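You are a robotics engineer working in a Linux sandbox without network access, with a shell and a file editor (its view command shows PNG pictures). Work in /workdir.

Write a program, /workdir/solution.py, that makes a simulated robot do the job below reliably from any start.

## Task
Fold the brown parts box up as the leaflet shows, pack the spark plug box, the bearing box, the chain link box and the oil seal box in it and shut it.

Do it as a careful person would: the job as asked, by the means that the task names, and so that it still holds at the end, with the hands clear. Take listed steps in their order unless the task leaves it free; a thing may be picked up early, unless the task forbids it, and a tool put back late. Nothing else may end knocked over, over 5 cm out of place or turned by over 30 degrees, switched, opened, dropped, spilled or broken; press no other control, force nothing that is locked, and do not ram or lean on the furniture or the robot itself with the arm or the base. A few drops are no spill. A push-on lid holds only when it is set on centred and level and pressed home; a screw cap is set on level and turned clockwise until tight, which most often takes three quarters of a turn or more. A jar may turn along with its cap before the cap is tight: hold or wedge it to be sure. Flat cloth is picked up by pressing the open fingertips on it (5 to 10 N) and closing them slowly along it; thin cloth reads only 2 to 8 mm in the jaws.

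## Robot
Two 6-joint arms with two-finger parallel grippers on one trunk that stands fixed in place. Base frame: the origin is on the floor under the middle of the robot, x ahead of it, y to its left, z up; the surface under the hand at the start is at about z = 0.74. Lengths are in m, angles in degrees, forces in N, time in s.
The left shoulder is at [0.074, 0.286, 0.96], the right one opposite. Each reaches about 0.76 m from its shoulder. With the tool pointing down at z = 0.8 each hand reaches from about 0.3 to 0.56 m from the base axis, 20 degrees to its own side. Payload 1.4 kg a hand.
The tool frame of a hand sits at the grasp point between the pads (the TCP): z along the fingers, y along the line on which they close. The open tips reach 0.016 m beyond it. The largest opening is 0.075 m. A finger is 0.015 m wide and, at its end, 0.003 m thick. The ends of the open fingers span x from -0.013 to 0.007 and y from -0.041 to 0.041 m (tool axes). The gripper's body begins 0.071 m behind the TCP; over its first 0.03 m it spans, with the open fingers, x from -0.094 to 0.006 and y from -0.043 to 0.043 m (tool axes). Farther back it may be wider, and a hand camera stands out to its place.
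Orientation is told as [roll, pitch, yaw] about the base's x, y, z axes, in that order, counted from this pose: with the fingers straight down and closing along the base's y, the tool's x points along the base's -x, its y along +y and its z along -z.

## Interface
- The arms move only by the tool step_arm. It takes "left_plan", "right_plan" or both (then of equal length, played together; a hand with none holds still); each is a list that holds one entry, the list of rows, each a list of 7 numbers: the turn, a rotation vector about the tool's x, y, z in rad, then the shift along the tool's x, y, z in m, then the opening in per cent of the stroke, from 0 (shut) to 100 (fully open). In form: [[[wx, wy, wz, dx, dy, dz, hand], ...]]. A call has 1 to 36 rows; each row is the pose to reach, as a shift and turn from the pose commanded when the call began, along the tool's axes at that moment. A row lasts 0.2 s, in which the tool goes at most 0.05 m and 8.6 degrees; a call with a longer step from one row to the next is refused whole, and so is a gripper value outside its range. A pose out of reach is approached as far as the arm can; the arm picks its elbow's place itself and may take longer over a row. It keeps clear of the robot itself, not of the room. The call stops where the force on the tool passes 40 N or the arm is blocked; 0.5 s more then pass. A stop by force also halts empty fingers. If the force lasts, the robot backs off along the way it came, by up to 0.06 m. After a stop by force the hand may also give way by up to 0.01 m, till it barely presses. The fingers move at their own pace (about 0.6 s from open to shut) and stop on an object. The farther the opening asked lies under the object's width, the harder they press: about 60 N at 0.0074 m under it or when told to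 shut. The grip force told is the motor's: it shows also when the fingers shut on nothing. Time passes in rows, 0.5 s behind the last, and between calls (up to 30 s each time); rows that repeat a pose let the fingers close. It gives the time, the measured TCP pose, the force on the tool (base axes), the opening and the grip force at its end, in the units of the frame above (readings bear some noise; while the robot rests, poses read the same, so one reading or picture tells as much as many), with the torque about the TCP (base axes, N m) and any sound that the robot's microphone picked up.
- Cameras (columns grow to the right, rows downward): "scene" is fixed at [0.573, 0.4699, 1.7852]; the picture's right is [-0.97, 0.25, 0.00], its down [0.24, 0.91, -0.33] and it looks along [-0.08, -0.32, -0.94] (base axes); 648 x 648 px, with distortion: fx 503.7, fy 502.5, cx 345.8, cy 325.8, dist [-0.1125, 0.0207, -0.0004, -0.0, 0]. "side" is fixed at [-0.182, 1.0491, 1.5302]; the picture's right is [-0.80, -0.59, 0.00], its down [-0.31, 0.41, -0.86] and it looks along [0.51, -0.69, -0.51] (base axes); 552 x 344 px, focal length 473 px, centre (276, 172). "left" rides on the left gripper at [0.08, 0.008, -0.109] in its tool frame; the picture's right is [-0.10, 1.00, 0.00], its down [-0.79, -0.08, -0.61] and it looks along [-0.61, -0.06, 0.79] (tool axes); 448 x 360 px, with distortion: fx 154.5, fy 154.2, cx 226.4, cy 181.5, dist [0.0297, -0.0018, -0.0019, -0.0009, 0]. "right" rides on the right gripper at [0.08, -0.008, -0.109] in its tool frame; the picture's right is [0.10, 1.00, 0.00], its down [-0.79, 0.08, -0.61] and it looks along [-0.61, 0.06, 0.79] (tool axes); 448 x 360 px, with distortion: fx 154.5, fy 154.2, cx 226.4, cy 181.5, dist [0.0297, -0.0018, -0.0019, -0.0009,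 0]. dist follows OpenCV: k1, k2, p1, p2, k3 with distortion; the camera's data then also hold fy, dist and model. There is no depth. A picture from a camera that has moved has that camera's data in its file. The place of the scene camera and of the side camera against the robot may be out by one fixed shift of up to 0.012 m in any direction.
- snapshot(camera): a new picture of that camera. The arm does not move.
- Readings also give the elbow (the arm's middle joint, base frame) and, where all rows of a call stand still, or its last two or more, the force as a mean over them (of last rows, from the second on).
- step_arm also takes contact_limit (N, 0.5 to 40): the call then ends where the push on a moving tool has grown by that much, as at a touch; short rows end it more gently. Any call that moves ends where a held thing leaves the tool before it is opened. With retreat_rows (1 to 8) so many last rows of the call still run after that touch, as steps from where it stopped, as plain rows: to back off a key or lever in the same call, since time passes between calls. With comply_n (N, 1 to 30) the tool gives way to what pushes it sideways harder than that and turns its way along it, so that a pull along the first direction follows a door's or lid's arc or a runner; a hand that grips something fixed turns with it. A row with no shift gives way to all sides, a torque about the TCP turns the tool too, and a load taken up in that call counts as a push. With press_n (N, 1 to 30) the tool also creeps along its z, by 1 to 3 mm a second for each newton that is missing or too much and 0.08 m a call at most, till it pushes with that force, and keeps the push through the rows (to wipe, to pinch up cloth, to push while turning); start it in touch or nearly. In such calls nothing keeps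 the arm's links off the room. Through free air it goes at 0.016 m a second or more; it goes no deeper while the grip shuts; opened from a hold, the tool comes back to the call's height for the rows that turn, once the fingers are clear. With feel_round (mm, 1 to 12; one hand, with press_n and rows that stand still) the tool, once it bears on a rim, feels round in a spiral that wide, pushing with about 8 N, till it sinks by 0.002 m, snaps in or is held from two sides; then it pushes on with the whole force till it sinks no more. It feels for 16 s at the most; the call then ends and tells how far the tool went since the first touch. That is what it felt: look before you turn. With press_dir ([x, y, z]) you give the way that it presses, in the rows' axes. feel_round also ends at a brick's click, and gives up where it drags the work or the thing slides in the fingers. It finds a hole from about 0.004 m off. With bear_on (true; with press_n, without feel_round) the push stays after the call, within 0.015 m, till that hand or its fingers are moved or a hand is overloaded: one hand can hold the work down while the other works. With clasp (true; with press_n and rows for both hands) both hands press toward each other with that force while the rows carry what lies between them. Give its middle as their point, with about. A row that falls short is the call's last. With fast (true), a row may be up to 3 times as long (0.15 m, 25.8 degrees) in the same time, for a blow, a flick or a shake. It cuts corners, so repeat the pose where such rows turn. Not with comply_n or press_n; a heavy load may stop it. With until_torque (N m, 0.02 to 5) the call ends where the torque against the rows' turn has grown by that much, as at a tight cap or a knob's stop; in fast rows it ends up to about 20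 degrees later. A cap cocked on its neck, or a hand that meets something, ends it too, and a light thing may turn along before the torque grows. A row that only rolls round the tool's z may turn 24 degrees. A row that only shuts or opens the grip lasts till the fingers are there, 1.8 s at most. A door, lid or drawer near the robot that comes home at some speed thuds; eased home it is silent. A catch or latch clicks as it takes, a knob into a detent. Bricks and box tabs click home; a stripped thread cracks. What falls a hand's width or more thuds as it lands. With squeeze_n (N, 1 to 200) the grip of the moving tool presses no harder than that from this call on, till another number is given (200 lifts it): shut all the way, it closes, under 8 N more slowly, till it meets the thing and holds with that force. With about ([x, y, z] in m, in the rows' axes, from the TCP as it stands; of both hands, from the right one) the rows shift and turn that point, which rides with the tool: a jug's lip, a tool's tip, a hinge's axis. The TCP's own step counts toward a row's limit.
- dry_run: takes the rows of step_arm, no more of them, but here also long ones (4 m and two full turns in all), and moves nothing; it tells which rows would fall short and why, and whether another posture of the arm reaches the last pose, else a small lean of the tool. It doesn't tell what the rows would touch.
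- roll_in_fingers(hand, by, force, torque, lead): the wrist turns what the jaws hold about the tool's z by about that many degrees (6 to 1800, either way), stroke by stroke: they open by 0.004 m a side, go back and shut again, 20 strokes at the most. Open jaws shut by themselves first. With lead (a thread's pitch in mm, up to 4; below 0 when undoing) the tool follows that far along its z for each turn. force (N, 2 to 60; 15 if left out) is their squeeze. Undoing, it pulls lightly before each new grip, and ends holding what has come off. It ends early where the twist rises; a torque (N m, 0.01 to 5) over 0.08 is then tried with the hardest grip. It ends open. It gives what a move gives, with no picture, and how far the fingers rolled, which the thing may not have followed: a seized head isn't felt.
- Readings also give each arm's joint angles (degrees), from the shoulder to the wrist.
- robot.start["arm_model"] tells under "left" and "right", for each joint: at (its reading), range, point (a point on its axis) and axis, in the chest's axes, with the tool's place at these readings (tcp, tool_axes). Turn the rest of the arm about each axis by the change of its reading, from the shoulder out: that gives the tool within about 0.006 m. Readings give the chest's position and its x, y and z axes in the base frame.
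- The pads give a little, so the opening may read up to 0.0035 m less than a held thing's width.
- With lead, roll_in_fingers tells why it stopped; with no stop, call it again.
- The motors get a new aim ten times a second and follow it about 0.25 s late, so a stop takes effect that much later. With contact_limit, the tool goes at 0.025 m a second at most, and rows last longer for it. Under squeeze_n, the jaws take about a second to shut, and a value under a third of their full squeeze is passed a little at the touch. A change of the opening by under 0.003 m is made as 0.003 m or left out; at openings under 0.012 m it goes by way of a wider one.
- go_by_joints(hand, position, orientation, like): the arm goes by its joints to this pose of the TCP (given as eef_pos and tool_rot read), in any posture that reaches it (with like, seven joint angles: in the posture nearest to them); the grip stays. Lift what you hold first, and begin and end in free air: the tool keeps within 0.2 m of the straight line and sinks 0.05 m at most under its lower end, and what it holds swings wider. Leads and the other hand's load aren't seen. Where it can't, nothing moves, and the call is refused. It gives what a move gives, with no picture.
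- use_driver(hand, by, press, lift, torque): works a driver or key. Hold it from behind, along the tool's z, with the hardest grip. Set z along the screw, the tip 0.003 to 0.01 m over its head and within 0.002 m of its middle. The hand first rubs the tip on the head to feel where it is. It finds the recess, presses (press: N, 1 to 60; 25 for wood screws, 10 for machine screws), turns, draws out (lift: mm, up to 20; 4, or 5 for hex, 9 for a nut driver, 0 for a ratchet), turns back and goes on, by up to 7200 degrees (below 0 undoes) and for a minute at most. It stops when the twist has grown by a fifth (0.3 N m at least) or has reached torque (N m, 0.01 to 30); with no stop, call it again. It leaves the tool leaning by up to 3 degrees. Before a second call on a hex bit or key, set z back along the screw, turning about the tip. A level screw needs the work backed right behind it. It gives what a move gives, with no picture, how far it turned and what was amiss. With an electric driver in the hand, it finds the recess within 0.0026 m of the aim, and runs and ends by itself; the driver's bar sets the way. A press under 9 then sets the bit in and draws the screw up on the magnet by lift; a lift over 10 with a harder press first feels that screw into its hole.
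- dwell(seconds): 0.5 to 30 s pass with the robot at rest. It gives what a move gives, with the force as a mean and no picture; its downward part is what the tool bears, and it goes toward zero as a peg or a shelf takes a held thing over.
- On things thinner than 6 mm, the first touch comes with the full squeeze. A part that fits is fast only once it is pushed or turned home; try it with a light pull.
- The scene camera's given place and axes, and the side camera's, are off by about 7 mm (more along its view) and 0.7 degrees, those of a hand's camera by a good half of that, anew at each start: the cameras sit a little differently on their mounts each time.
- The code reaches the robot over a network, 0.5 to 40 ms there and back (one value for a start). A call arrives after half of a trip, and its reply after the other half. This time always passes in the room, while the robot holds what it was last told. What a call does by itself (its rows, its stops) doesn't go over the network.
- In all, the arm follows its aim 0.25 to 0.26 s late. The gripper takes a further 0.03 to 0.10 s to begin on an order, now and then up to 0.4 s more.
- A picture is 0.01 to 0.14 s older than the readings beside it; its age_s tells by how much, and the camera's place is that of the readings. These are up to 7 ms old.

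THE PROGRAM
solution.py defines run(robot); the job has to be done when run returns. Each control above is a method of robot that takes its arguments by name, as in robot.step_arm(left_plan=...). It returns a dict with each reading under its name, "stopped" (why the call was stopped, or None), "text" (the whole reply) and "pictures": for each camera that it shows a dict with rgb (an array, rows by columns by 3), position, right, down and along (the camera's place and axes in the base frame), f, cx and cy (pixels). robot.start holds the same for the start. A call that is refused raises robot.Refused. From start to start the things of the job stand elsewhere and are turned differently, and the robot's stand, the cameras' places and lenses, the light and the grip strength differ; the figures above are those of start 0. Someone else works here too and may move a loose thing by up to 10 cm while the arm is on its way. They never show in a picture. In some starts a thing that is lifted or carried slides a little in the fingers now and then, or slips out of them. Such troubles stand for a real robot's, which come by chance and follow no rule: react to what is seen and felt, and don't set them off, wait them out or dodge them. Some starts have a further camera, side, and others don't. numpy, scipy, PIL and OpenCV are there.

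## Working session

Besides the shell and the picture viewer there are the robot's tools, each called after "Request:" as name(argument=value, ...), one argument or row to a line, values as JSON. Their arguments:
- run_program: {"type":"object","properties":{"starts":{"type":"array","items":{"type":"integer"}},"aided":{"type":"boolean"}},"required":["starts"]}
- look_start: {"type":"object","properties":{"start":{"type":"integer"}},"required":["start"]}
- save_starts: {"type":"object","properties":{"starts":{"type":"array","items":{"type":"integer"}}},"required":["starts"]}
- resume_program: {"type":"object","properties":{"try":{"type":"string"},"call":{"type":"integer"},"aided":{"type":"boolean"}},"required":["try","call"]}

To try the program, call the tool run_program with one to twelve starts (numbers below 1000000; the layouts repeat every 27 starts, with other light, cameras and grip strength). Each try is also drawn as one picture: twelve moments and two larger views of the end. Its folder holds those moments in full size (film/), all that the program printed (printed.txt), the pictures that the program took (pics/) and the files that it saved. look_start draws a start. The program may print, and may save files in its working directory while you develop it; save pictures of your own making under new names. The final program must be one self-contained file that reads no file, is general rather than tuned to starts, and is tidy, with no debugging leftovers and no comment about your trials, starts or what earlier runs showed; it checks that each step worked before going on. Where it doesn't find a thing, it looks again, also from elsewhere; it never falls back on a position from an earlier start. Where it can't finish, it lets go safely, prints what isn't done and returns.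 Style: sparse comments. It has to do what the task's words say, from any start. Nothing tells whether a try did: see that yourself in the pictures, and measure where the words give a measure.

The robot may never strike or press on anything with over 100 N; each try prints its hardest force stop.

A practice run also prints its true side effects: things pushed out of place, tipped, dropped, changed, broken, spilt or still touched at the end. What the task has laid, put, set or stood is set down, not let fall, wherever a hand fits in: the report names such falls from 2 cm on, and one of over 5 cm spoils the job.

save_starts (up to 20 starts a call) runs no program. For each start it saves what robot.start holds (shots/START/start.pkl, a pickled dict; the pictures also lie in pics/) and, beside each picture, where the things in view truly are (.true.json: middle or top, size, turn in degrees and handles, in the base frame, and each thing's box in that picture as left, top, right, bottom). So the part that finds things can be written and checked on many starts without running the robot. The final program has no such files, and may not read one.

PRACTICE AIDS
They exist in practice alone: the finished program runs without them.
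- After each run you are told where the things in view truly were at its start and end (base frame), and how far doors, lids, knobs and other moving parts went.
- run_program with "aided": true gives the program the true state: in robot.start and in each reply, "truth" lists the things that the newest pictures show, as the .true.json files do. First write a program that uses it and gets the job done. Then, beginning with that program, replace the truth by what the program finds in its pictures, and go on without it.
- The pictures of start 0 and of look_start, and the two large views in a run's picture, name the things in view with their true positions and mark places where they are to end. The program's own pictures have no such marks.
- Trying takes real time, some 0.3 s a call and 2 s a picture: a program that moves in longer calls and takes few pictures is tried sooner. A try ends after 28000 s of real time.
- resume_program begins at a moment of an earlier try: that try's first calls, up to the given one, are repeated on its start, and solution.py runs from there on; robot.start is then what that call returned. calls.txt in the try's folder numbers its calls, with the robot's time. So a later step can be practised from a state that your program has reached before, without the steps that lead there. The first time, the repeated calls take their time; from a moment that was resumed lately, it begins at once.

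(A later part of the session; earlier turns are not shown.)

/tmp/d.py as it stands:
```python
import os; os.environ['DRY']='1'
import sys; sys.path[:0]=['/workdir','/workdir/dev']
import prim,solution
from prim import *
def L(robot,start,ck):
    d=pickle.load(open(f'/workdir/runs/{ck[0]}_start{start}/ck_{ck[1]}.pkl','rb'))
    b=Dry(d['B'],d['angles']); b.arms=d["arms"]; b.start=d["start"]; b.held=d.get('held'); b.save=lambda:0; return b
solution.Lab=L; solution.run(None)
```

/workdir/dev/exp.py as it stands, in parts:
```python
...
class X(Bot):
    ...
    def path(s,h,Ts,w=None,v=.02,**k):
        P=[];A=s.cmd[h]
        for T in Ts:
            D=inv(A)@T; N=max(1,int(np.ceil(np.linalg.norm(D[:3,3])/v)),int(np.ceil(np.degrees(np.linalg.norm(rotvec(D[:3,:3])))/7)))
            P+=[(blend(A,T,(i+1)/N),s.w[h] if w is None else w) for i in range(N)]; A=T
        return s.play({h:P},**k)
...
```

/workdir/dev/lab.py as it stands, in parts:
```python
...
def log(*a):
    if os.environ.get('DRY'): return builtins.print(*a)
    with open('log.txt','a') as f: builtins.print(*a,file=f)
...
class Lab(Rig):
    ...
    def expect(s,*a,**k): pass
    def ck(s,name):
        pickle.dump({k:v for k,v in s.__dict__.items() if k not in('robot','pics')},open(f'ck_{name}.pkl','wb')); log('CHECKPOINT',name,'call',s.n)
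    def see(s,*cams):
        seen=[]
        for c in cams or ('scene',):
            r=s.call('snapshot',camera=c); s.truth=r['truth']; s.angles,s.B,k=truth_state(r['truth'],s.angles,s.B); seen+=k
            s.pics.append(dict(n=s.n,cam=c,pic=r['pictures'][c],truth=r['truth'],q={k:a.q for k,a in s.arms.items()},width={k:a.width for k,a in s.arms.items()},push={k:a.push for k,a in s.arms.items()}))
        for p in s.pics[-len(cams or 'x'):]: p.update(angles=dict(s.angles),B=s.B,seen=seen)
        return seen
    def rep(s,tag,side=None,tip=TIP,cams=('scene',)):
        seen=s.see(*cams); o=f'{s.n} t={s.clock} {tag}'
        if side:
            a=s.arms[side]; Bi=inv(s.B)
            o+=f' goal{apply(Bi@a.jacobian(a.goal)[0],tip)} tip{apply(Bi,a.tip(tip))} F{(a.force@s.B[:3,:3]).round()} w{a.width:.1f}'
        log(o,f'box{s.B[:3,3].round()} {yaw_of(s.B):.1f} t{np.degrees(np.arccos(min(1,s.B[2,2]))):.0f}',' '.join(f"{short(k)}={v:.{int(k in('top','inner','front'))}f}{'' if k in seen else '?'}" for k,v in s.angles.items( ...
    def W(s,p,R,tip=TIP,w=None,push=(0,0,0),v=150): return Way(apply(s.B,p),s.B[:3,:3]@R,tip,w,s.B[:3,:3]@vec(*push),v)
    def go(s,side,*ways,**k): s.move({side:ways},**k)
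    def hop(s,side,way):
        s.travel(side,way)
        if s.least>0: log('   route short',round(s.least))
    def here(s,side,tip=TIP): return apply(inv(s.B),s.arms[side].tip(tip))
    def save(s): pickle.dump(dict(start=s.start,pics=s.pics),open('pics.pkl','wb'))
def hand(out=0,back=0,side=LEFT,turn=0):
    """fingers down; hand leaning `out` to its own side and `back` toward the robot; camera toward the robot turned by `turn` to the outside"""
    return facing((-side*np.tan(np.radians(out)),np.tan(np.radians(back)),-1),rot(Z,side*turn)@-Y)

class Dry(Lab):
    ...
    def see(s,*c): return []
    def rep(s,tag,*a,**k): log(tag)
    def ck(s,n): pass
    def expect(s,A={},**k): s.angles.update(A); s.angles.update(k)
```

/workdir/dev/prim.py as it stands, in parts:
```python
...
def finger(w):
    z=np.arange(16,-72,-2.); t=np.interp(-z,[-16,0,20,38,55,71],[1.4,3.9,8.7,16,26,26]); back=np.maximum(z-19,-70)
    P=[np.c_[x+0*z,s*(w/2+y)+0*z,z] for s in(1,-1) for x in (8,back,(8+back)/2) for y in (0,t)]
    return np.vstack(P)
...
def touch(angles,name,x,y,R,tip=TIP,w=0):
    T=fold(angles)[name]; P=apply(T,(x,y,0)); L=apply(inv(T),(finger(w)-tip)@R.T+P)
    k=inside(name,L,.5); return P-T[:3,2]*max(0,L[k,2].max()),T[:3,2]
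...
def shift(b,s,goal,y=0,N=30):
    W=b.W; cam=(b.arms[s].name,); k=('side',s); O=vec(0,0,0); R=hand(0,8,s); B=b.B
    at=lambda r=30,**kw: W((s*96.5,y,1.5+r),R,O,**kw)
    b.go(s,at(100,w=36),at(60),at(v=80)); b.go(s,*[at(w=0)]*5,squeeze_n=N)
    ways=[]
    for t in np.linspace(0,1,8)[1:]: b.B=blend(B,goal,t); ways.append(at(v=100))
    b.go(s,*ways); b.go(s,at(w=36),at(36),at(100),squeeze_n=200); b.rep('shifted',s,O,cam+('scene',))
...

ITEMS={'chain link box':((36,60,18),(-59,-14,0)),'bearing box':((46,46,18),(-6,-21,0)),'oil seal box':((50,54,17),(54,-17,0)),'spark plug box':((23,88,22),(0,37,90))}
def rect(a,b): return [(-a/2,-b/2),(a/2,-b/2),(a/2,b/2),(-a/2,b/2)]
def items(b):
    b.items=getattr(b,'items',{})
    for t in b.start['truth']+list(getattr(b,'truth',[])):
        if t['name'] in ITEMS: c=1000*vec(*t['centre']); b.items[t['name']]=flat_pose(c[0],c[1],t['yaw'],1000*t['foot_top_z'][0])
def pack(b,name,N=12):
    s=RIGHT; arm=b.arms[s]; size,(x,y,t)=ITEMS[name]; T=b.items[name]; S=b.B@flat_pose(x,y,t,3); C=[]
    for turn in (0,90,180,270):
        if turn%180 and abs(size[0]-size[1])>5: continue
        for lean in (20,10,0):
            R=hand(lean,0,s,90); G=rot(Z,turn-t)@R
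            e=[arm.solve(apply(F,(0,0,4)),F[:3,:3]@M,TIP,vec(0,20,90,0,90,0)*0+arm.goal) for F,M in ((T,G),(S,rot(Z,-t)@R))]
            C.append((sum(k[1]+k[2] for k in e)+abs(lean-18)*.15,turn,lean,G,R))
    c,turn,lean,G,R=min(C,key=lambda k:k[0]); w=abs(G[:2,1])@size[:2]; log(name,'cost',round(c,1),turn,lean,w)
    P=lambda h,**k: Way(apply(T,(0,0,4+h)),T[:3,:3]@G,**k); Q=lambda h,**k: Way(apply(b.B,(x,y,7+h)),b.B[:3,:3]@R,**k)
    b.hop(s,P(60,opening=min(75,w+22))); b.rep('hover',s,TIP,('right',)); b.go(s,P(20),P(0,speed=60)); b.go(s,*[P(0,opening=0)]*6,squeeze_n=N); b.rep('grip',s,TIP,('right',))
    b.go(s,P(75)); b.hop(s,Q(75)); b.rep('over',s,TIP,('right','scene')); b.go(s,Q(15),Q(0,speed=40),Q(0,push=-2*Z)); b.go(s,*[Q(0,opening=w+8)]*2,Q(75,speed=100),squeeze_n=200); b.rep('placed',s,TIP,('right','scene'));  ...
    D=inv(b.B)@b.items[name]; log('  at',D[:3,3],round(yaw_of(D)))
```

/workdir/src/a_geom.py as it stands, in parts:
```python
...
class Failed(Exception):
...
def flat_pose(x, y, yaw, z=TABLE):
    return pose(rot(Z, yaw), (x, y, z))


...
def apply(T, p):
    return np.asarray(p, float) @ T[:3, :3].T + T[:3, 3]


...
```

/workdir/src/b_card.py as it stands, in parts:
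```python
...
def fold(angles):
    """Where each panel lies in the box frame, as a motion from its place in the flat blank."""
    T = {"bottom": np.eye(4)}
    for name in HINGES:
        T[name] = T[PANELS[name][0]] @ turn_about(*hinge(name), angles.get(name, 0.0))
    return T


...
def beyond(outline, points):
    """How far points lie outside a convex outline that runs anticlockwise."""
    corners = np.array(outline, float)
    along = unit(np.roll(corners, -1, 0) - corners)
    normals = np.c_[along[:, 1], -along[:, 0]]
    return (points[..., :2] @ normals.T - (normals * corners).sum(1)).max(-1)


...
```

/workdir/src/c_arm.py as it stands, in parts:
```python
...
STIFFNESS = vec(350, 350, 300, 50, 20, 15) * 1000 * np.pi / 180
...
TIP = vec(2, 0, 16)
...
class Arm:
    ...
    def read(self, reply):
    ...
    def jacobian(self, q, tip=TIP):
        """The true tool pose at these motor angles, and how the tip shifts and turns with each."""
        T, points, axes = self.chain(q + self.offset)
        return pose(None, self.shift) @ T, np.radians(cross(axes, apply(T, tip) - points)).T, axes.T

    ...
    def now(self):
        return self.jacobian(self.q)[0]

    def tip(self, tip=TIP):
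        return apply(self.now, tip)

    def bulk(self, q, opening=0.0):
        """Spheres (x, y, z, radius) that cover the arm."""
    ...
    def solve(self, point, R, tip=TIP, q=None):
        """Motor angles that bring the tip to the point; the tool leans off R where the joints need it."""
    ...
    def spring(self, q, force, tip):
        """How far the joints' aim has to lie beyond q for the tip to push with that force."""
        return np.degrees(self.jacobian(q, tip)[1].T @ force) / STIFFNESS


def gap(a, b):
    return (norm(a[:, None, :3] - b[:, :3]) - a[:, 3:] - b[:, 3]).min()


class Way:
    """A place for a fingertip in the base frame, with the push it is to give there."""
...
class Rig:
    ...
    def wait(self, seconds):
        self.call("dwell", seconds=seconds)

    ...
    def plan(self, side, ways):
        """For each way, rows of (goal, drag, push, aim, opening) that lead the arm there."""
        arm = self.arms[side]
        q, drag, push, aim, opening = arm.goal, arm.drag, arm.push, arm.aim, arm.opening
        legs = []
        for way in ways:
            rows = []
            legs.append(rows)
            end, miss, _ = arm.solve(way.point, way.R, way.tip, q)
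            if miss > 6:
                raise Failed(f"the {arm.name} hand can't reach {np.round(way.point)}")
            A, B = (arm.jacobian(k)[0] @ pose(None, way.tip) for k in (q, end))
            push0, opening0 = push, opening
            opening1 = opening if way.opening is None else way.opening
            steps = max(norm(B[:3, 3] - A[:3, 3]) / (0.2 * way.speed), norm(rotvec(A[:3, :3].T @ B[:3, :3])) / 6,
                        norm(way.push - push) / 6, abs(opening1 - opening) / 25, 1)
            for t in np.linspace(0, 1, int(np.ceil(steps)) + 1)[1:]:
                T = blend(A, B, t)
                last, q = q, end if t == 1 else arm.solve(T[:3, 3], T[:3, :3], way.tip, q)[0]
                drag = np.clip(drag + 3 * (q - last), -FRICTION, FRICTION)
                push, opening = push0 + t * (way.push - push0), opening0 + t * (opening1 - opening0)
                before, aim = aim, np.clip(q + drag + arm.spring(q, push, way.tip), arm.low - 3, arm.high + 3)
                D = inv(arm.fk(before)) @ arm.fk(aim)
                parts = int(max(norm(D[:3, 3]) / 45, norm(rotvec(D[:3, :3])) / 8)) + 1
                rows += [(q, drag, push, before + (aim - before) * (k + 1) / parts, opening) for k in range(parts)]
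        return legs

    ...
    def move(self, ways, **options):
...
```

View /tmp/m.png

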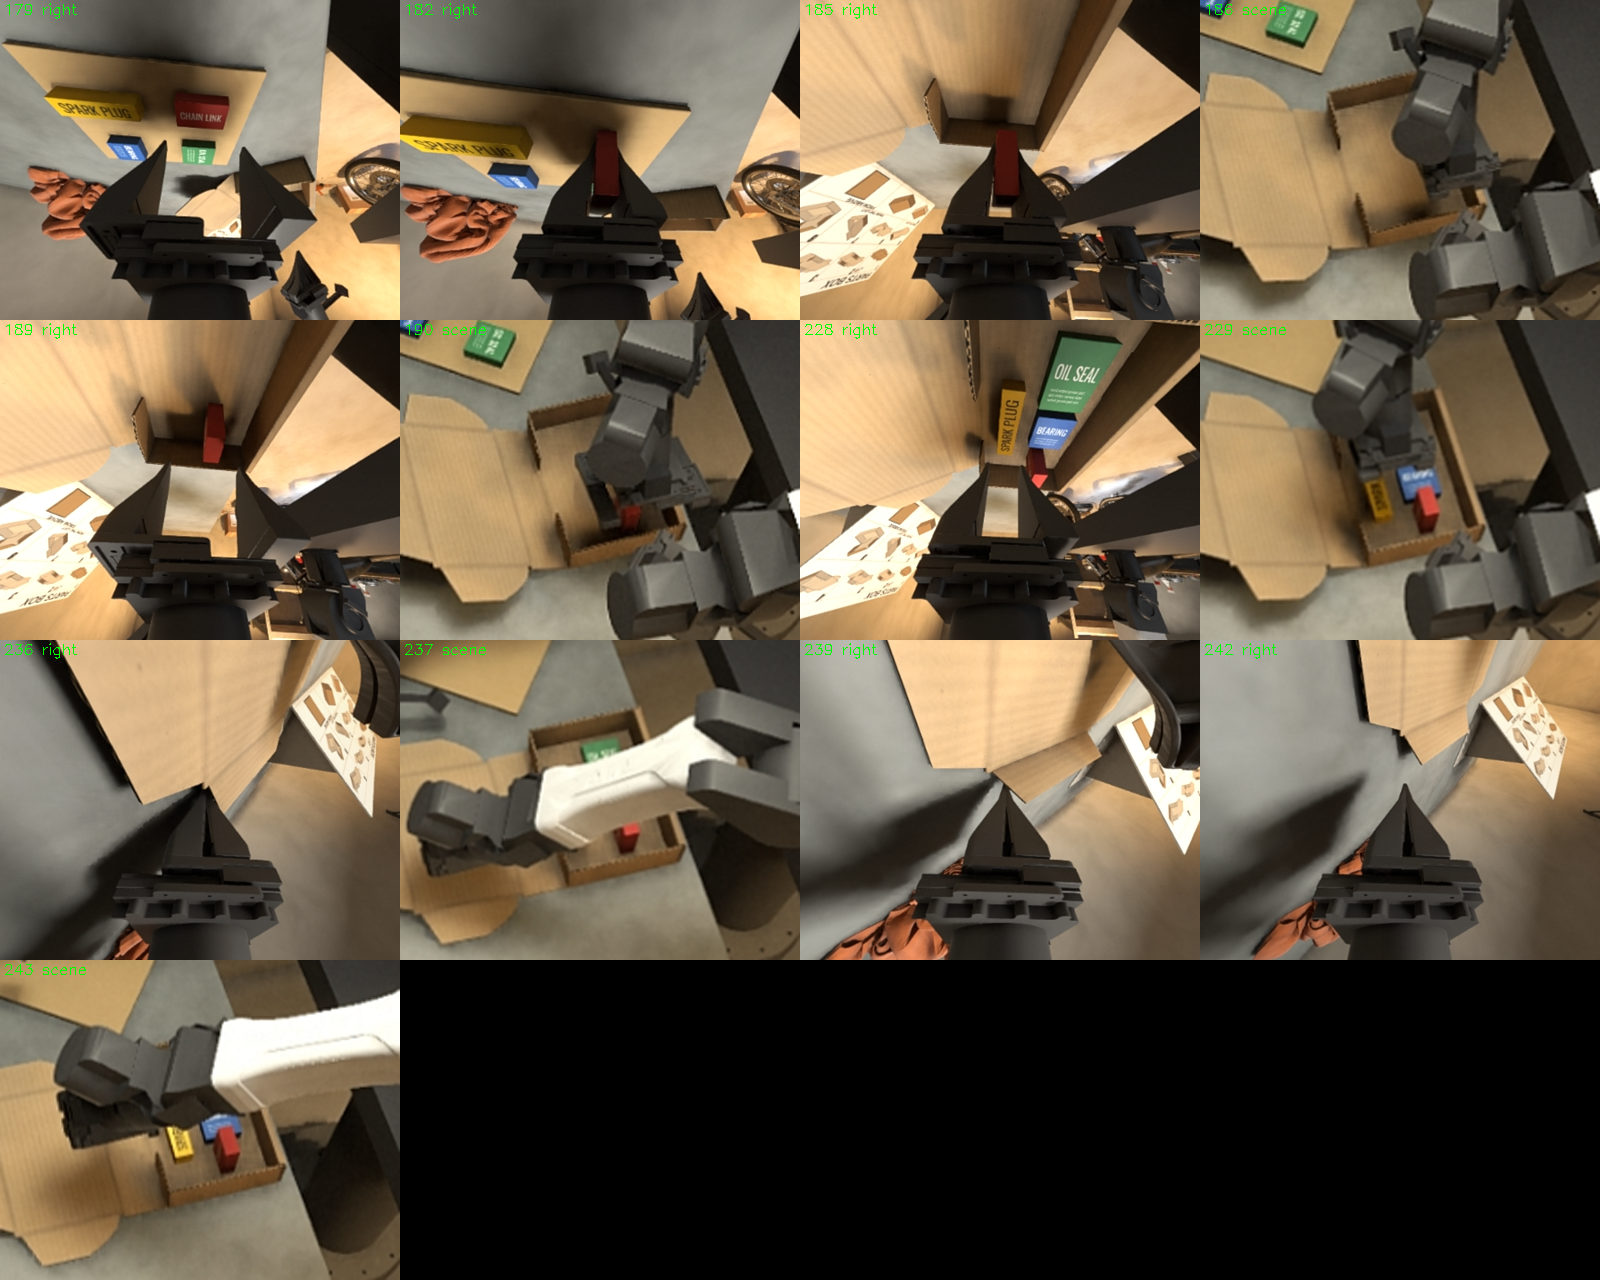

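```bash
cd /workdir/dev && python - <<'E'
from prim import *
P=pickle.load(open('../runs/052_start0/pics.pkl','rb'))['pics']
d=pickle.load(open('../runs/052_start0/ck_packed.pkl','rb')); A=d['arms']
for p in P:
    if p['n'] in (236,239):
        print(p['n'],p['q'],p['angles'].get('flap'))
        B=p['B']
        for s in (-1,1):
            T=inv(B)@A[s].jacobian(p['q'][s])[0]; print(s,apply(T,TIP),T[:3,:3].T.round(2).tolist())
        print(gap(A[1].bulk(p['q'][1]),A[-1].bulk(p['q'][-1])))
        S=A[1].bulk(p['q'][1]); print(np.c_[apply(inv(B),S[:,:3]),S[:,3]][np.argsort(S[:,2]-S[:,3])[:12]])
        F=apply(inv(B@fold(p['angles'])['flap'])@A[1].jacobian(p['q'][1])[0],finger(0)); k=np.argsort(np.hypot(beyond(PANELS['flap'][3],F).clip(0),abs(F[:,2]-1.5)))[:4]; print(F[k],finger(0)[k])
q=A[1].solve(apply(B,(55.6,246.2,32)),B[:3,:3]@hand(45,12,1),TIP,p['q'][1]); print(q)
E
grep -n "^23[5-9]" ../runs/052_start0/calls.txt | cut -c1-300
```

```text
236 {-1: array([25.8, 52.3, 87.7,  8.4, 72.5, 33.4]), 1: array([10. , 80.5, 43.2, 18. , 43.8, 33.9])} 11.5
-1 [ 10.2 159.    2.7] [[0.15, -0.95, -0.27], [-0.87, 0.0, -0.49], [0.47, 0.31, -0.83]]
1 [ 61.7 288.9   1.3] [[-0.2, -0.97, -0.14], [-0.59, 0.0, 0.81], [-0.78, 0.24, -0.57]]
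128.19839565592795
[[ 66.2 286.5   4.6   7. ]
 [ 66.2 286.5   4.6   7. ]
 [ 70.5 287.    7.7   7. ]
 [ 70.5 287.    7.7   7. ]
 [ 74.7 287.5  10.9   7. ]
 [ 74.7 287.5  10.9   7. ]
 [ 79.  288.   14.    7. ]
 [ 79.  288.   14.    7. ]
 [ 88.7 291.   21.1  14. ]
 [ 88.7 291.   21.1  14. ]
 [ 83.2 288.5  17.1   7. ]
 [ 83.2 288.5  17.1   7. ]]
[[ 81.  277.7   1.6]
 [ 79.7 277.7   0. ]
 [ 82.3 277.7   3.3]
 [ 78.4 277.6  -1.6]] [[  8.    7.7 -16. ]
 [  8.    7.3 -14. ]
 [  8.    8.2 -18. ]
 [  8.    6.8 -12. ]]
239 {-1: array([25.9, 52.8, 87.7,  7.3, 72. , 33.3]), 1: array([12.1, 69.8, 52.6, 26. , 56. , 25.5])} 70.7
-1 [  9.4 159.6   0.6] [[0.15, -0.95, -0.28], [-0.87, 0.01, -0.5], [0.48, 0.32, -0.82]]
1 [ 71.9 268.9  17.3] [[-0.12, -0.97, -0.21], [-0.76, -0.04, 0.64], [-0.63, 0.24, -0.74]]
114.50365131537765
[[ 75.5 266.5  21.5   7. ]
 [ 75.5 266.5  21.5   7. ]
 [ 78.9 267.   25.5   7. ]
 [ 78.9 267.   25.5   7. ]
 [ 82.3 267.5  29.6   7. ]
 [ 82.3 267.5  29.6   7. ]
 [ 85.7 268.   33.6   7. ]
 [ 85.7 268.   33.6   7. ]
 [ 93.3 271.   42.9  14. ]
 [ 93.3 271.   42.9  14. ]
 [ 89.  268.6  37.7   7. ]
 [ 89.  268.6  37.7   7. ]]
[[ 76.2 274.6   1.6]
 [ 76.2 274.6   1.6]
 [ 73.1 274.8   1.2]
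 [ 79.7 274.1   1.8]] [[ 8.   0.   8. ]
 [ 8.   0.   8. ]
 [ 8.   2.3 10. ]
 [ 8.  -3.   6. ]]
(array([12.8, 69. , 53.1, 29.1, 50.1, 27.6]), np.float64(9.729625373162065e-05), np.float64(0.023788467305068874))
235:235 349.8 s step_arm
236:236 349.8 s snapshot
237:237 349.8 s snapshot
238:238 352.3 s step_arm
239:239 352.3 s snapshot
```

```bash
cd /workdir && python - <<'E'
p='src/c_arm.py'; s=open(p).read()
s=s.replace("""            push0, opening0 = push, opening
""","""            if (way.opening or 0) > opening:
                opening = min(max(opening, arm.width), way.opening)
            push0, opening0 = push, opening
""")
s=s.replace('''        return np.degrees(self.jacobian(q, tip)[1].T @ force) / STIFFNESS
''','''        return np.degrees(self.jacobian(q, tip)[1].T @ force) / STIFFNESS

    def lacking(self, way, direction):
        """The further push along a direction that would bring the tip to its place."""
        give = direction @ self.jacobian(self.q, way.tip)[1] @ self.spring(self.q, direction, way.tip)
        return direction @ (way.point - self.tip(way.tip)) / give
''')
open(p,'w').write(s)
p='dev/prim.py'; s=open(p).read()
s=s.replace("ITEMS={'chain link box':((36,60,18),(-59,-14,0)),'bearing box':((46,46,18),(-6,-21,0)),'oil seal box':((50,54,17),(54,-17,0)),'spark plug box':((23,88,22),(0,37,90))}",
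"ITEMS={'bearing box':((46,46,18),(-55,22,90)),'spark plug box':((23,88,22),(-35,-32,90)),'chain link box':((36,60,18),(8,41,90)),'oil seal box':((50,54,17),(50,-19,90))}")
s=s.replace("abs(size[0]-size[1])>5","abs(size[0]-size[1])>1").replace("(0,0,4+h)","(0,0,7+h)").replace("(x,y,7+h)","(x,y,10+h)")
s=s.replace("Q(75,speed=100),squeeze_n=200)","Q(75,speed=100))")
s+='''
def follow(b,at,stops,f,fmax,tag=''):
    """at[s](a,f)->(Way,n)"""
    f={s:f for s in at}
    for st in stops:
        b.move({s:[at[s](a,f[s])[0] for a in st] for s in at})
        for s in at:
            w,n=at[s](st[-1],f[s]); f[s]=float(np.clip(f[s]+.8*b.arms[s].lacking(w,b.B[:3,:3]@n),0,fmax))
        log('  ',tag,st[-1],{s:(round(f[s],1),b.here(s)) for s in at})
    return f
def flap(b,s,over=120):
    W=b.W; cam=(b.arms[s].name,); b.see('scene',*cam); a0=b.angles['back']; B=b.B; I=np.interp; k='flap'
    Ra=hand(28,22,-s); x,y=s*58,294; Rb=lambda a: hand(I(a,[30,90],[55,45]),I(a,[0,60],[22,12]),s)
    def press(a,gap=0,N=0,v=80): return W(apply(fold({'back':a})['lid'],(s*10,165,3+gap)),Ra,w=0,push=-N*Z,v=v)
    def at(a,f=3):
        p,n=touch({k:a},k,x,y,Rb(a)); p[2]=max(p[2],3); return W(p,Rb(a),w=0,push=f*n,v=70),n
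    b.hop(s,W((s*120,y,20),Rb(0),w=0)); b.hop(-s,press(a0,40))
    b.move({s:[W((x,y,4),Rb(0),v=80)],-s:[press(a0,10)]})
    b.go(-s,*[press(a) for a in np.linspace(a0,0,5)],press(0,N=18)); b.rep('flat',-s,TIP,cam+('scene',))
    follow(b,{s:at},[(40,50,60),(70,80,90),(100,110),(over,),(over,)],5,14); b.rep('over',s,TIP,cam)
    w=[at(a,0)[0] for a in range(over-15,int(.55*over-25),-15)]; p=apply(inv(B),w[-1].point)
    b.move({s:w+[W(p+(s*70,0,50),Rb(60))]}); b.go(-s,press(0),press(0,70)); b.rep('off',s,TIP,cam+('scene',))
def clap(b):
    W=b.W; S=(LEFT,RIGHT); cams=('left','right'); b.see('scene',*cams); a0=b.angles['back']; I=np.interp; y=200
    def at(s,a,f=0,back=None,out=0,up=0):
        back=I(a,[0,30],[a0,0]) if back is None else back; R=hand(I(a,[0,90,150],[30,28,22]),22,s); k=('wing',s); A={'back':back,k:a}
        if a<70:
            p=apply(fold(A)[k],(s*135,y,0))+(0,0,-I(a,[0,70],[6,9])); n=-s*X
        else: p,n=touch(A,k,s*124,y,R)
        return W(p+(s*out,0,up),R,w=0,push=f*n,v=70),n
    for s in S: b.hop(s,at(s,0,out=15,up=30)[0])
    b.move({s:[at(s,0,out=10)[0],at(s,0,out=2)[0]] for s in S}); b.rep('near',RIGHT,TIP,cams)
    AT={s:(lambda a,f,s=s: at(s,a,f)) for s in S}
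    follow(b,AT,[(0,8,16,24,32,40)],5,10); b.rep('40',RIGHT,TIP,cams)
    follow(b,AT,[(50,60,75,90),(105,120,135),(150,160,170,176)],4,10); b.move({s:[at(s,176,12)[0]]*2 for s in S}); b.rep('176',RIGHT,TIP,cams)
    b.move({s:[at(s,a,2)[0] for a in (165,150,135,125)] for s in S}); b.ck('clapped')
    b.move({s:[at(s,125,2,back=a)[0] for a in np.linspace(0,70,8)] for s in S}); b.rep('raised',RIGHT,TIP,cams+('scene',))
    b.move({s:[at(s,125,1,back=a)[0] for a in (60,45,30)]+[at(s,100,0,30)[0],at(s,80,0,30,15)[0]] for s in S}); b.rep('off',RIGHT,TIP,cams+('scene',))
'''
open(p,'w').write(s)
E
cat > solution.py <<'E'
import sys
sys.path.insert(0,'/workdir/dev')
from prim import *
def run(robot):
    b=Lab(robot,0,('051','near')); W=b.W
    try:
        items(b); b.hop(LEFT,W((-230,0,150),hand(20,10,LEFT,45)))
        for n in ITEMS: pack(b,n)
        b.go(RIGHT,Way(b.arms[1].tip(),b.arms[1].now[:3,:3],opening=40),squeeze_n=200)
        b.ck('packed')
        flap(b,RIGHT,120); b.ck('flap')
        b.expect(back=3,flap=60)
        clap(b); b.ck('wings')
    except Failed as e: log(e)
    finally: b.save()
E
time python /tmp/d.py | grep -v "^hover\|^grip\|^over\|^placed"
```

```text
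bearing box cost 0.3 180 20 45.999999999907836
  at [296.  175.9   9. ] 144
spark plug box cost 0.3 180 20 22.999999999953925
  at [363.5 125.5   9. ] 144
chain link box cost 0.3 180 20 35.99999999992787
  at [294.3  31.9   9. ] 144
oil seal box cost 0.3 180 20 49.99999999989982
  at [226.8  83.3   9. ] 144
flat
   lean off right [7, 6, 6]
    60 {1: (5.0, array([ 58. , 288.4,  27.2]))}
    90 {1: (5.0, array([ 58. , 264.6,  40.4]))}
    110 {1: (5.0, array([ 58. , 249. ,  40.7]))}
    120 {1: (5.0, array([ 58. , 242.1,  38.9]))}
    120 {1: (5.0, array([ 58. , 242.1,  38.9]))}
   lean off right [0, 1, 3, 6, 6, 7]
off
near
    40 {-1: (5.0, array([-126.,  200.,   20.])), 1: (5.0, array([126., 200.,  20.]))}
40
    90 {-1: (4.0, array([-96.2, 200. ,  33. ])), 1: (4.0, array([ 96.2, 200. ,  33. ]))}
    135 {-1: (4.0, array([-73. , 200. ,  26.6])), 1: (4.0, array([ 73. , 200. ,  26.6]))}
    176 {-1: (4.0, array([-61.4, 200. ,   7.6])), 1: (4.0, array([ 61.4, 200. ,   7.6]))}
176
raised
off
real	0m4.778s
user	0m4.793s
sys	0m0.096s
```

Request:
resume_program(
  try="051_start0",
  call=176,
  aided=true,
)

```text
start 0: the program ran to its end; ended at 383 s after 98 calls; force stops 0; side effects: pk box on the floor; picture: runs/053_start0/film.png
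truly, at the start (base frame, m): brown parts box middle [0.434, 0.036, 0.741], turned -108.0 degrees; spark plug box middle [0.468, -0.346, 0.76], turned 53.0 degrees; brown parts box inside top [0.436, 0.035, 0.743], turned -108.0 degrees; bearing box middle [0.519, -0.279, 0.758], turned 53.0 degrees; chain link box middle [0.375, -0.276, 0.758], turned 53.0 degrees; oil seal box middle [0.427, -0.209, 0.757], turned 53.0 degrees; brown parts box inner wall middle [0.287, 0.083, 0.741], turned to -0.0 degrees (shut 90.0, open 0.0); brown parts box wall top middle [0.314, 0.074, 0.741], turned to -0.0 degrees (shut 90.0, open 0.0); brown parts box front wall middle [0.341, 0.066, 0.741], turned to -0.0 degrees (shut 90.0, open 0.0); brown parts box right front ear middle [0.304, -0.051, 0.741], turned to -0.0 degrees (shut 90.0, open 0.0); brown parts box right side middle [0.397, -0.08, 0.741], turned to 0.0 degrees (shut 90.0, open 0.0); brown parts box left front ear middle [0.378, 0.182, 0.741], turned to -0.0 degrees (shut 90.0, open 0.0); order board middle [0.449, -0.276, 0.744], turned 53.0 degrees; brown parts box left side middle [0.471, 0.152, 0.741], turned to 0.0 degrees (shut 90.0, open 0.0); brown parts box back wall middle [0.527, 0.006, 0.741], turned to -0.0 degrees (shut 90.0, open 0.0); brown parts box right back ear middle [0.489, -0.11, 0.741], turned to 0.0 degrees (shut 90.0, open 0.0)
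truly, at the end (base frame, m): brown parts box middle [0.328, 0.012, 0.074], turned -86.0 degrees; bearing box middle [0.164, 0.114, 0.053], turned 37.0 degrees; chain link box middle [0.219, 0.058, 0.085], turned -11.0 degrees; oil seal box middle [0.278, -0.05, 0.09], turned -176.0 degrees; order board middle [0.449, -0.276, 0.744], turned 53.0 degrees
truly, parts that move: brown parts box inner wall turns from 90 (shut) to 0 (open) degrees: -0 at the start, -0 to 99.3 on the way, 99.3 at the end; brown parts box wall top turns from 90 (shut) to 0 (open) degrees: -0 at the start, -0 to 80 on the way, 80 at the end; brown parts box front wall turns from 90 (shut) to 0 (open) degrees: -0 at the start, -0 to 89.5 on the way, 89.5 at the end; brown parts box right front ear turns from 90 (shut) to 0 (open) degrees: -0 at the start, -0 to 89.6 on the way, 89.6 at the end; brown parts box right side turns from 90 (shut) to 0 (open) degrees: 0 at the start, 0 to 90.3 on the way, 90.3 at the end; brown parts box left front ear turns from 90 (shut) to 0 (open) degrees: -0 at the start, -0 to -0 on the way, -0 at the end; brown parts box left side turns from 90 (shut) to 0 (open) degrees: 0 at the start, 0 to 90.4 on the way, 90.4 at the end; brown parts box back wall turns from 90 (shut) to 0 (open) degrees: -0 at the start, -0.1 to 33.6 on the way, 0 at the end
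```

```bash
cd /workdir && dev/l2 | grep -v " hover\| over goal.* 8[0-9] *\]" | sed -E 's/ (Rs|Ls|Rbe|Lbe)=[-0-9?]+//g'
```

```text
== 053_start0
bearing box cost 0.3 180 20 45.999999999907836
182 grip goal[295.9 175.9 16 ] tip[298.3 179.4 15.5] F[-0 -1 0] w45.6 box[346 19 740] -90.5 t0 back=93? lid=-85?
190 placed goal[-55 22 85] tip[-57.5 21.9 83.4] F[-0 -1 -4] w53.6 box[346 19 740] -90.5 t0 back=34
 at [-51.6 20.7 3 ] -89
spark plug box cost 0.3 180 20 22.999999999953925
195 grip goal[363.5 125.5 16 ] tip[366.2 128.1 14.6] F[-1 -7 1] w22.4 box[346 19 740] -90.5 t0 back=34
203 placed goal[-35 -30.1 85 ] tip[-37.5 -31.4 83.7] F[-1 0 -4] w31.2 box[344 18 740] -91.0 t0 back=33
 at [-36 -33.2 3 ] -90
chain link box cost 0.3 180 20 35.99999999992787
208 grip goal[293.9 36.3 16 ] tip[294.3 36.3 14.5] F[0 0 0] w35.2 box[344 18 740] -91.0 t0 back=45? lid=-22?
216 placed goal[ 8 41 85] tip[ 5.2 42.1 84.9] F[ 0 1 -3] w44.0 box[344 18 740] -91.0 t0 back=33
 at [ 5.7 40.5 3 ] -90
oil seal box cost 0.3 180 20 49.99999999989982
221 grip goal[225.9 87 16 ] tip[227.5 88.6 15.1] F[-1 1 2] w48.8 box[344 18 740] -90.9 t0 back=33
229 placed goal[ 49.9 -17.5 85 ] tip[ 47.6 -16.8 84.9] F[ 0 1 -3] w58.0 box[343 18 740] -91.5 t0 back=33
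 at [ 51.8 -20.2 3 ] -90
CHECKPOINT packed call 230
238 flat goal[ 10.3 164.7 3 ] tip[ 10.1 158.7 1.2] F[-8 -3 25] w0.0 box[343 18 740] -91.2 t0 lid=5 flap=14
 lean off right [5, 5, 4]
 60 {1: (8.7, array([ 66.2, 293.4, 21.7]))}
 90 {1: (8.7, array([ 61.3, 264.5, 30.2]))}
 110 {1: (6.8, array([ 60.2, 247.7, 31.7]))}
 120 {1: (6.2, array([ 59.6, 244.5, 32.1]))}
 120 {1: (5.6, array([ 59.5, 244.5, 31.8]))}
244 over goal[ 58 241.8 38.9] tip[ 59.6 244.2 31.8] F[ 1 4 -1] w0.0 box[343 18 740] -91.2 t0 flap=122
 lean off right [0, 0, 2, 4, 5, 6]
248 off goal[126.9 298.7 62.9] tip[127.9 297.6 62.6] F[-1 -3 -2] w0.0 box[344 17 740] -91.2 t0 back=3 flap=64
CHECKPOINT flap call 248
256 near goal[137 199.9 0.9] tip[140.4 199.4 0.3] F[ 4 -7 6] w0.0 box[344 17 740] -91.2 t0 back=3 flap=64
 40 {-1: (7.0, array([-131.2, 197.6, 15 ])), 1: (7.3, array([131.8, 199.3, 15.5]))}
259 40 goal[126.1 200.9 20 ] tip[131.9 200.1 15.5] F[ 6 1 -5] w0.0 box[343 18 740] -91.2 t0 back=9 flap=64
 90 {-1: (10.0, array([-127.1, 201.6, 20.1])), 1: (10.0, array([129.4, 200.4, 17.4]))}
 135 {-1: (10.0, array([-122.3, 196 , 5.5])), 1: (10.0, array([128.8, 188.2, 2.1]))}
 176 {-1: (3.9, array([-108.1, 194.7, -2.9])), 1: (2.9, array([106.5, 182.9, -3.7]))}
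265 176 goal[ 42.5 217.8 -7.9] tip[ 87.8 204.1 -25 ] F[22 -1 29] w0.0 box[329 15 751] -95.3 t7 back=15 Rw=-91 lid=-2 Lw=-28 flap=64
CHECKPOINT clapped call 266
270 raised goal[ 77.9 194.9 -53.6] tip[ 91.6 188.4 -56.4] F[ 1 4 -5] w0.0 box[255 27 765] -95.4 t51 Rw=-91 lid=-5 Lw=-95 flap=64
 lean off left [19, 16, 13, 14, 16]
 body 39 at row 14/25
 SOUND 271 step_arm heard: thud
 # 271 ['heard: thud'] [array([-2., -0., -4]), array([-1., 3., 1])]
274 off goal[ 83.8 -52.3 885.7] tip[ 83.8 -51.7 887.5] F[-3 -1 1] w0.0 box[325 12 78] -86.0 t0 Rw=-91? lid=-5? Lw=-95? flap=64?
CHECKPOINT wings call 274
```

```bash
cd /workdir && cat >> dev/prim.py <<'E'
def crease(b,s,k,over):
    W=b.W; cam=(b.arms[s].name,); b.see('scene',*cam); a0=b.angles['back']; B=b.B; I=np.interp; Ra=hand(28,22,-s)
    if k=='flap': x,y,ya=s*58,294,165; Rb=lambda a: hand(I(a,[30,90],[55,45]),I(a,[0,60],[22,12]),s); st=[(40,50,60),(70,80,90),(100,110),(over,)]
    else: x,y,ya=s*124,205,175; Rb=lambda a: hand(I(a,[30,120],[42,25]),20,s); st=[(40,50,60),(70,85,100),(115,130,145),(160,170,over)]
    def press(a,gap=0,N=0,v=80): return W(apply(fold({'back':a})['lid'],(0,ya,3+gap)),Ra,w=0,push=-N*Z,v=v)
    def at(a,f=3):
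        p,n=touch({k:a},k,x,y,Rb(a)); p[2]=max(p[2],3); return W(p,Rb(a),w=0,push=f*n,v=70),n
    b.hop(s,W((s*max(abs(x)+35,110),y,20),Rb(0),w=0)); b.hop(-s,press(a0,40))
    b.move({s:[W((x,y,4),Rb(0),v=80)],-s:[press(a0,10)]})
    b.go(-s,*[press(a) for a in np.linspace(a0,0,5)],press(0,N=18)); b.rep('flat',-s,TIP,cam+('scene',))
    follow(b,{s:at},st,5,14)
    if over>170: b.go(s,*[at(over,14)[0]]*2)
    b.rep('over',s,TIP,cam)
    w=[at(a,0)[0] for a in range(over-15,int(.55*over-25),-15)]; p=apply(inv(B),w[-1].point)
    b.move({s:w+[W(p+(s*40,0,30),Rb(60))]}); b.go(-s,press(0),press(0,70)); b.expect({k:.59*over-9.5},back=3); b.rep('off',s,TIP,cam+('scene',))
def hoist(b,s,top=60):
    W=b.W; cam=(b.arms[s].name,); A=dict(b.angles); a0=A['back']; R=hand(52,15,s)
    def at(a,gap=0,f=0,dx=0):
        p,n=touch({**A,'back':a},'flap',s*58,280,R); return W(p-n*gap+(s*dx,0,0),R,w=0,push=f*n,v=90)
    b.hop(s,at(a0,12,0,45)); b.go(s,at(a0,8),at(a0,0),*[at(a,0,1.5) for a in np.linspace(a0+5,top,7)]); b.rep('hoisted',s,TIP,cam+('scene',))
    r=.59*top-16; b.go(s,*[at(a) for a in np.linspace(top-10,r,4)],at(r,12),at(r,12,0,45)); b.expect(back=r); b.rep('off',s,TIP,cam+('scene',))
E
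python - <<'E'
p='/workdir/dev/lab.py'; s=open(p).read()
s=s.replace("    def W(s,p,R","        if s.B[2,2]<cos(6) and 'tilt' not in tag: raise Failed('box tipped')\n    def W(s,p,R")
open(p,'w').write(s)
E
cat > solution.py <<'E'
import sys
sys.path.insert(0,'/workdir/dev')
from prim import *
def run(robot):
    b=Lab(robot,0,('053','flap')); W=b.W
    try:
        hoist(b,RIGHT)
        crease(b,RIGHT,('wing',RIGHT),176); b.ck('wingR')
        hoist(b,RIGHT)
        crease(b,LEFT,('wing',LEFT),176); b.ck('wingL')
        hoist(b,RIGHT,75); b.ck('up')
    except Failed as e: log(e)
    finally: b.save()
E
time python /tmp/d.py
```

```text
hoisted
off
flat
    60 {1: (5.0, array([111.4, 205. ,  26.9]))}
    100 {1: (5.0, array([ 90.7, 205. ,  33.2]))}
    145 {1: (5.0, array([ 68.8, 205. ,  22.5]))}
    176 {1: (5.0, array([ 61.3, 205. ,   7.4]))}
over
off
hoisted
off
flat
    60 {-1: (5.0, array([-111.4,  205. ,   26.9]))}
    100 {-1: (5.0, array([-90.7, 205. ,  33.2]))}
    145 {-1: (5.0, array([-68.8, 205. ,  22.5]))}
    176 {-1: (5.0, array([-61.3, 205. ,   7.4]))}
over
off
hoisted
off
real	0m3.694s
user	0m3.770s
sys	0m0.072s
```

Request:
resume_program(
  try="053_start0",
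  call=248,
  aided=true,
)

```text
start 0: the program ran to its end; ended at 425 s after 57 calls; force stops 0; side effects: none; picture: runs/054_start0/film.png
truly, at the start (base frame, m): brown parts box middle [0.434, 0.036, 0.741], turned -108.0 degrees; spark plug box middle [0.468, -0.346, 0.76], turned 53.0 degrees; brown parts box inside top [0.436, 0.035, 0.743], turned -108.0 degrees; bearing box middle [0.519, -0.279, 0.758], turned 53.0 degrees; chain link box middle [0.375, -0.276, 0.758], turned 53.0 degrees; oil seal box middle [0.427, -0.209, 0.757], turned 53.0 degrees; brown parts box inner wall middle [0.287, 0.083, 0.741], turned to -0.0 degrees (shut 90.0, open 0.0); brown parts box wall top middle [0.314, 0.074, 0.741], turned to -0.0 degrees (shut 90.0, open 0.0); brown parts box front wall middle [0.341, 0.066, 0.741], turned to -0.0 degrees (shut 90.0, open 0.0); brown parts box right front ear middle [0.304, -0.051, 0.741], turned to -0.0 degrees (shut 90.0, open 0.0); brown parts box right side middle [0.397, -0.08, 0.741], turned to 0.0 degrees (shut 90.0, open 0.0); brown parts box left front ear middle [0.378, 0.182, 0.741], turned to -0.0 degrees (shut 90.0, open 0.0); order board middle [0.449, -0.276, 0.744], turned 53.0 degrees; brown parts box left side middle [0.471, 0.152, 0.741], turned to 0.0 degrees (shut 90.0, open 0.0); brown parts box back wall middle [0.527, 0.006, 0.741], turned to -0.0 degrees (shut 90.0, open 0.0); brown parts box right back ear middle [0.489, -0.11, 0.741], turned to 0.0 degrees (shut 90.0, open 0.0)
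truly, at the end (base frame, m): brown parts box middle [0.324, 0.032, 0.741], turned -98.0 degrees; spark plug box middle [0.297, 0.071, 0.754], turned 172.0 degrees; brown parts box inside top [0.326, 0.032, 0.743], turned -98.0 degrees; bearing box middle [0.353, 0.081, 0.752], turned 172.0 degrees; chain link box middle [0.363, 0.021, 0.752], turned 170.0 degrees; oil seal box middle [0.294, -0.014, 0.751], turned 168.0 degrees; brown parts box left lid wing middle [0.519, 0.096, 0.79], turned to 93.3 degrees (shut 90.0, open 0.0); brown parts box right lid wing middle [0.493, -0.084, 0.79], turned to 93.8 degrees (shut 90.0, open 0.0); brown parts box lid flap middle [0.576, -0.004, 0.808], turned to 64.5 degrees (shut 90.0, open 0.0); brown parts box lid middle [0.508, 0.006, 0.771], turned to 0.0 degrees (shut 90.0, open 0.0); brown parts box left back ear middle [0.402, 0.09, 0.767], turned to 89.4 degrees (shut 90.0, open 0.0); brown parts box back wall middle [0.42, 0.018, 0.748], turned to 14.4 degrees (shut 90.0, open 0.0); brown parts box right back ear middle [0.383, -0.045, 0.767], turned to 88.7 degrees (shut 90.0, open 0.0); brown parts box left side middle [0.338, 0.128, 0.767], turned to 90.4 degrees (shut 90.0, open 0.0); order board middle [0.449, -0.276, 0.744], turned 53.0 degrees; brown parts box right side middle [0.311, -0.063, 0.767], turned to 90.3 degrees (shut 90.0, open 0.0)
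truly, parts that move: brown parts box inner wall turns from 90 (shut) to 0 (open) degrees: -0 at the start, -0 to 99.1 on the way, 99.1 at the end; brown parts box wall top turns from 90 (shut) to 0 (open) degrees: -0 at the start, -0 to 80 on the way, 80 at the end; brown parts box front wall turns from 90 (shut) to 0 (open) degrees: -0 at the start, -0 to 89.5 on the way, 89.5 at the end; brown parts box right front ear turns from 90 (shut) to 0 (open) degrees: -0 at the start, -0 to 89.6 on the way, 89.6 at the end; brown parts box right side turns from 90 (shut) to 0 (open) degrees: 0 at the start, 0 to 90.3 on the way, 90.3 at the end; brown parts box left front ear turns from 90 (shut) to 0 (open) degrees: -0 at the start, -0 to -0 on the way, -0 at the end; brown parts box left side turns from 90 (shut) to 0 (open) degrees: 0 at the start, 0 to 90.4 on the way, 90.4 at the end; brown parts box back wall turns from 90 (shut) to 0 (open) degrees: -0 at the start, -0.1 to 68 on the way, 14.4 at the end
```

```bash
cd /workdir && dev/l2 | sed -E 's/ (Rs|Ls|Rbe|Lbe)=[-0-9?]+//g'
```

```text
== 054_start0
252 hoisted goal[ 56.1 167.3 185 ] tip[ 55.6 164.2 182.7] F[-1 8 -1] w0.0 box[335 23 740] -93.7 t0 back=12 flap=64
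255 off goal[103 273.7 84 ] tip[102.5 274.1 81.4] F[-2 13 -2] w0.0 box[335 23 740] -93.7 t0 back=12 flap=64
263 flat goal[ -0.7 175.2 3 ] tip[ 0.8 170.5 -0 ] F[-3 -0 19] w0.0 box[335 23 740] -93.9 t0 Rw=22 flap=64
 60 {1: (4.4, array([109.3, 207.3, 27.1]))}
 100 {1: (5.2, array([ 92.7, 205.8, 30.8]))}
 145 {1: (4.7, array([ 70.5, 205.3, 20.8]))}
 176 {1: (3.6, array([ 64.5, 204.9, 5.6]))}
269 over goal[ 61.4 205 7.4] tip[ 65 204.5 3.6] F[ 7 -6 17] w0.0 box[335 23 740] -93.9 t0 Rw=172 flap=64
273 off goal[139 204.3 62.7] tip[139.9 201.4 60.1] F[-1 5 -3] w0.0 box[335 23 740] -93.9 t0 back=3 Rw=94 flap=64
CHECKPOINT wingR call 273
277 hoisted goal[ 53.6 169.5 185 ] tip[ 56.1 168 182.3] F[-2 7 -0] w0.0 box[326 32 740] -98.1 t0 back=12 Rw=94 flap=64
280 off goal[103 273.7 84 ] tip[104.7 274.6 82.7] F[-2 10 -3] w0.0 box[326 32 740] -98.1 t0 back=12 Rw=94 flap=64
288 flat goal[ 1.5 174.8 3 ] tip[ 0.9 169.8 -0.5] F[ 5 -3 21] w0.0 box[326 32 740] -97.8 t0 Rw=94 Lw=19 flap=64
 60 {-1: (4.7, array([-110.3, 206.5, 27 ]))}
 100 {-1: (4.2, array([-89.9, 206.7, 32.2]))}
 145 {-1: (4.1, array([-69.1, 206 , 22.1]))}
 176 {-1: (3.4, array([-62 , 205.8, 6.3]))}
294 over goal[-61.4 205 7.4] tip[-63 205.2 3.4] F[-2 -4 16] w0.0 box[326 32 740] -97.8 t0 Rw=94 Lw=172 flap=64
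298 off goal[-139.9 204.6 62.7] tip[-141.1 204.5 63.4] F[-0 -0 -2] w0.0 box[326 32 740] -97.8 t0 back=3 Rw=94 Lw=93 flap=64
CHECKPOINT wingL call 298
302 hoisted goal[ 57.6 106.4 200 ] tip[ 57.3 107 198.5] F[-1 7 2] w0.0 box[325 32 740] -98.1 t0 back=68 Rw=94 lid=8 Lw=93 flap=68
305 off goal[102.9 255.8 114 ] tip[103.8 256.3 112.7] F[-2 10 -3] w0.0 box[324 32 740] -98.1 t0 back=14 Rw=94 Lw=93 flap=64
CHECKPOINT up call 305
```

```bash
cd /workdir && cat >> dev/prim.py <<'E'
def close(b,s):
    W=b.W; cams=('scene','left','right'); b.see(*cams); A=dict(b.angles); I=np.interp; a0=A['back']
    Rh=hand(55,10,-s); Ra=hand(35,20,-s,90)
    def lid(t,f=2,gap=0,dx=0,v=80):
        R=hand(I(t,[90,170],[55,35]),I(t,[10,80],[15,0]),s)
        p,n=touch({**A,'back':min(t,90),'lid':max(t-90,0)},'lid',s*I(t,[80,120],[78,35]),122.7+85,R); p=p-n*gap+(s*dx,0,0); p[2]=max(p[2],4)
        return W(p,R,w=0,push=f*n,v=v),n
    def flap(l,a,f=3,gap=0,r=30):
        p,n=touch({**A,'back':90,'lid':l,'flap':a},'flap',-s*0,255.1+r,Ra); return W(p-n*gap,Ra,w=0,push=f*n,v=60),n
    h=vec(-s*87,-45,52)
    b.hop(-s,W(h+(-s*10,0,30),Rh,w=0)); b.go(-s,W(h+3*Z,Rh,v=60),W(h,Rh,push=-22*Z))
    b.hop(s,lid(a0,0,4,40)[0]); b.go(s,lid(a0,0,4)[0]); b.rep('under',s,TIP,cams)
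    b.go(s,*[lid(t,1.5)[0] for t in np.linspace(a0,90,8)]); b.rep('back up',s,TIP,cams)
    b.go(s,*[lid(t,2.5)[0] for t in (100,110,120,130)]); b.rep('e50',s,TIP,cams)
    follow(b,{s:lid},[(138,145),(152,)],3,8); b.rep('e28',s,TIP,cams); b.ck('e28')
    tuck(b,s,lid,flap,h,Rh,Ra)
def tuck(b,s,lid,flap,h,Rh,Ra):
    W=b.W; cams=('scene','left','right'); f0=b.angles['flap']
    b.go(-s,W(h,Rh),W(h+(-s*45,-15,20),Rh)); b.rep('free',s,TIP,cams)
    b.hop(-s,flap(62,f0,0,20)[0]); follow(b,{-s:lambda a,f: flap(62,a,f)},[(f0,75,85),(95,104)],3,8); b.rep('flap in',-s,TIP,cams)
    b.move({s:[lid(90+l,4,v=30)[0] for l in (66,70,74)],-s:[flap(l,a,4)[0] for l,a in ((66,104),(70,103),(74,100))]}); b.rep('e16',-s,TIP,cams)
    p=b.here(-s); b.go(-s,W(p+(0,-25,10),Ra),W(p+(-s*50,-30,60),Ra)); b.rep('A off',s,TIP,cams)
    follow(b,{s:lid},[(168,172),(176,180),(180,)],6,20); b.go(s,*[lid(180,20)[0]]*2); b.rep('e0',s,TIP,cams)
    b.go(s,lid(180,0)[0],lid(180,0,15)[0],lid(180,0,70,40)[0]); b.rep('off',s,TIP,cams); b.wait(10); b.rep('later',s,TIP,cams+('side',))
E
cat > solution.py <<'E'
import sys
sys.path.insert(0,'/workdir/dev')
from prim import *
def run(robot):
    b=Lab(robot,0,('054','up')); W=b.W
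    try:
        b.hop(LEFT,W((-200,0,150),hand(20,10,LEFT,45)))
        b.hop(RIGHT,W((96.5,0,115),hand(0,8,RIGHT)))
        shift(b,RIGHT,flat_pose(390,40,-90)); b.ck('far')
        close(b,RIGHT)
    except Failed as e: log(e)
    finally: b.save()
E
time python /tmp/d.py
```

```text
shifted
under
back up
e50
    145 {1: (3.0, array([ 35. ,   5.2, 106. ]))}
    152 {1: (3.0, array([35. , -1.1, 97. ]))}
e28
free
    85 {-1: (3.0, array([  0. , -65.8,  92.3]))}
    104 {-1: (3.0, array([  0. , -56.9,  86.7]))}
flap in
e16
A off
    172 {1: (6.0, array([ 35. , -12.1,  67.5]))}
    180 {1: (6.0, array([ 35. , -13.4,  54.9]))}
    180 {1: (6.0, array([ 35. , -13.4,  54.9]))}
e0
off
later
real	0m2.630s
user	0m2.527s
sys	0m0.131s
```

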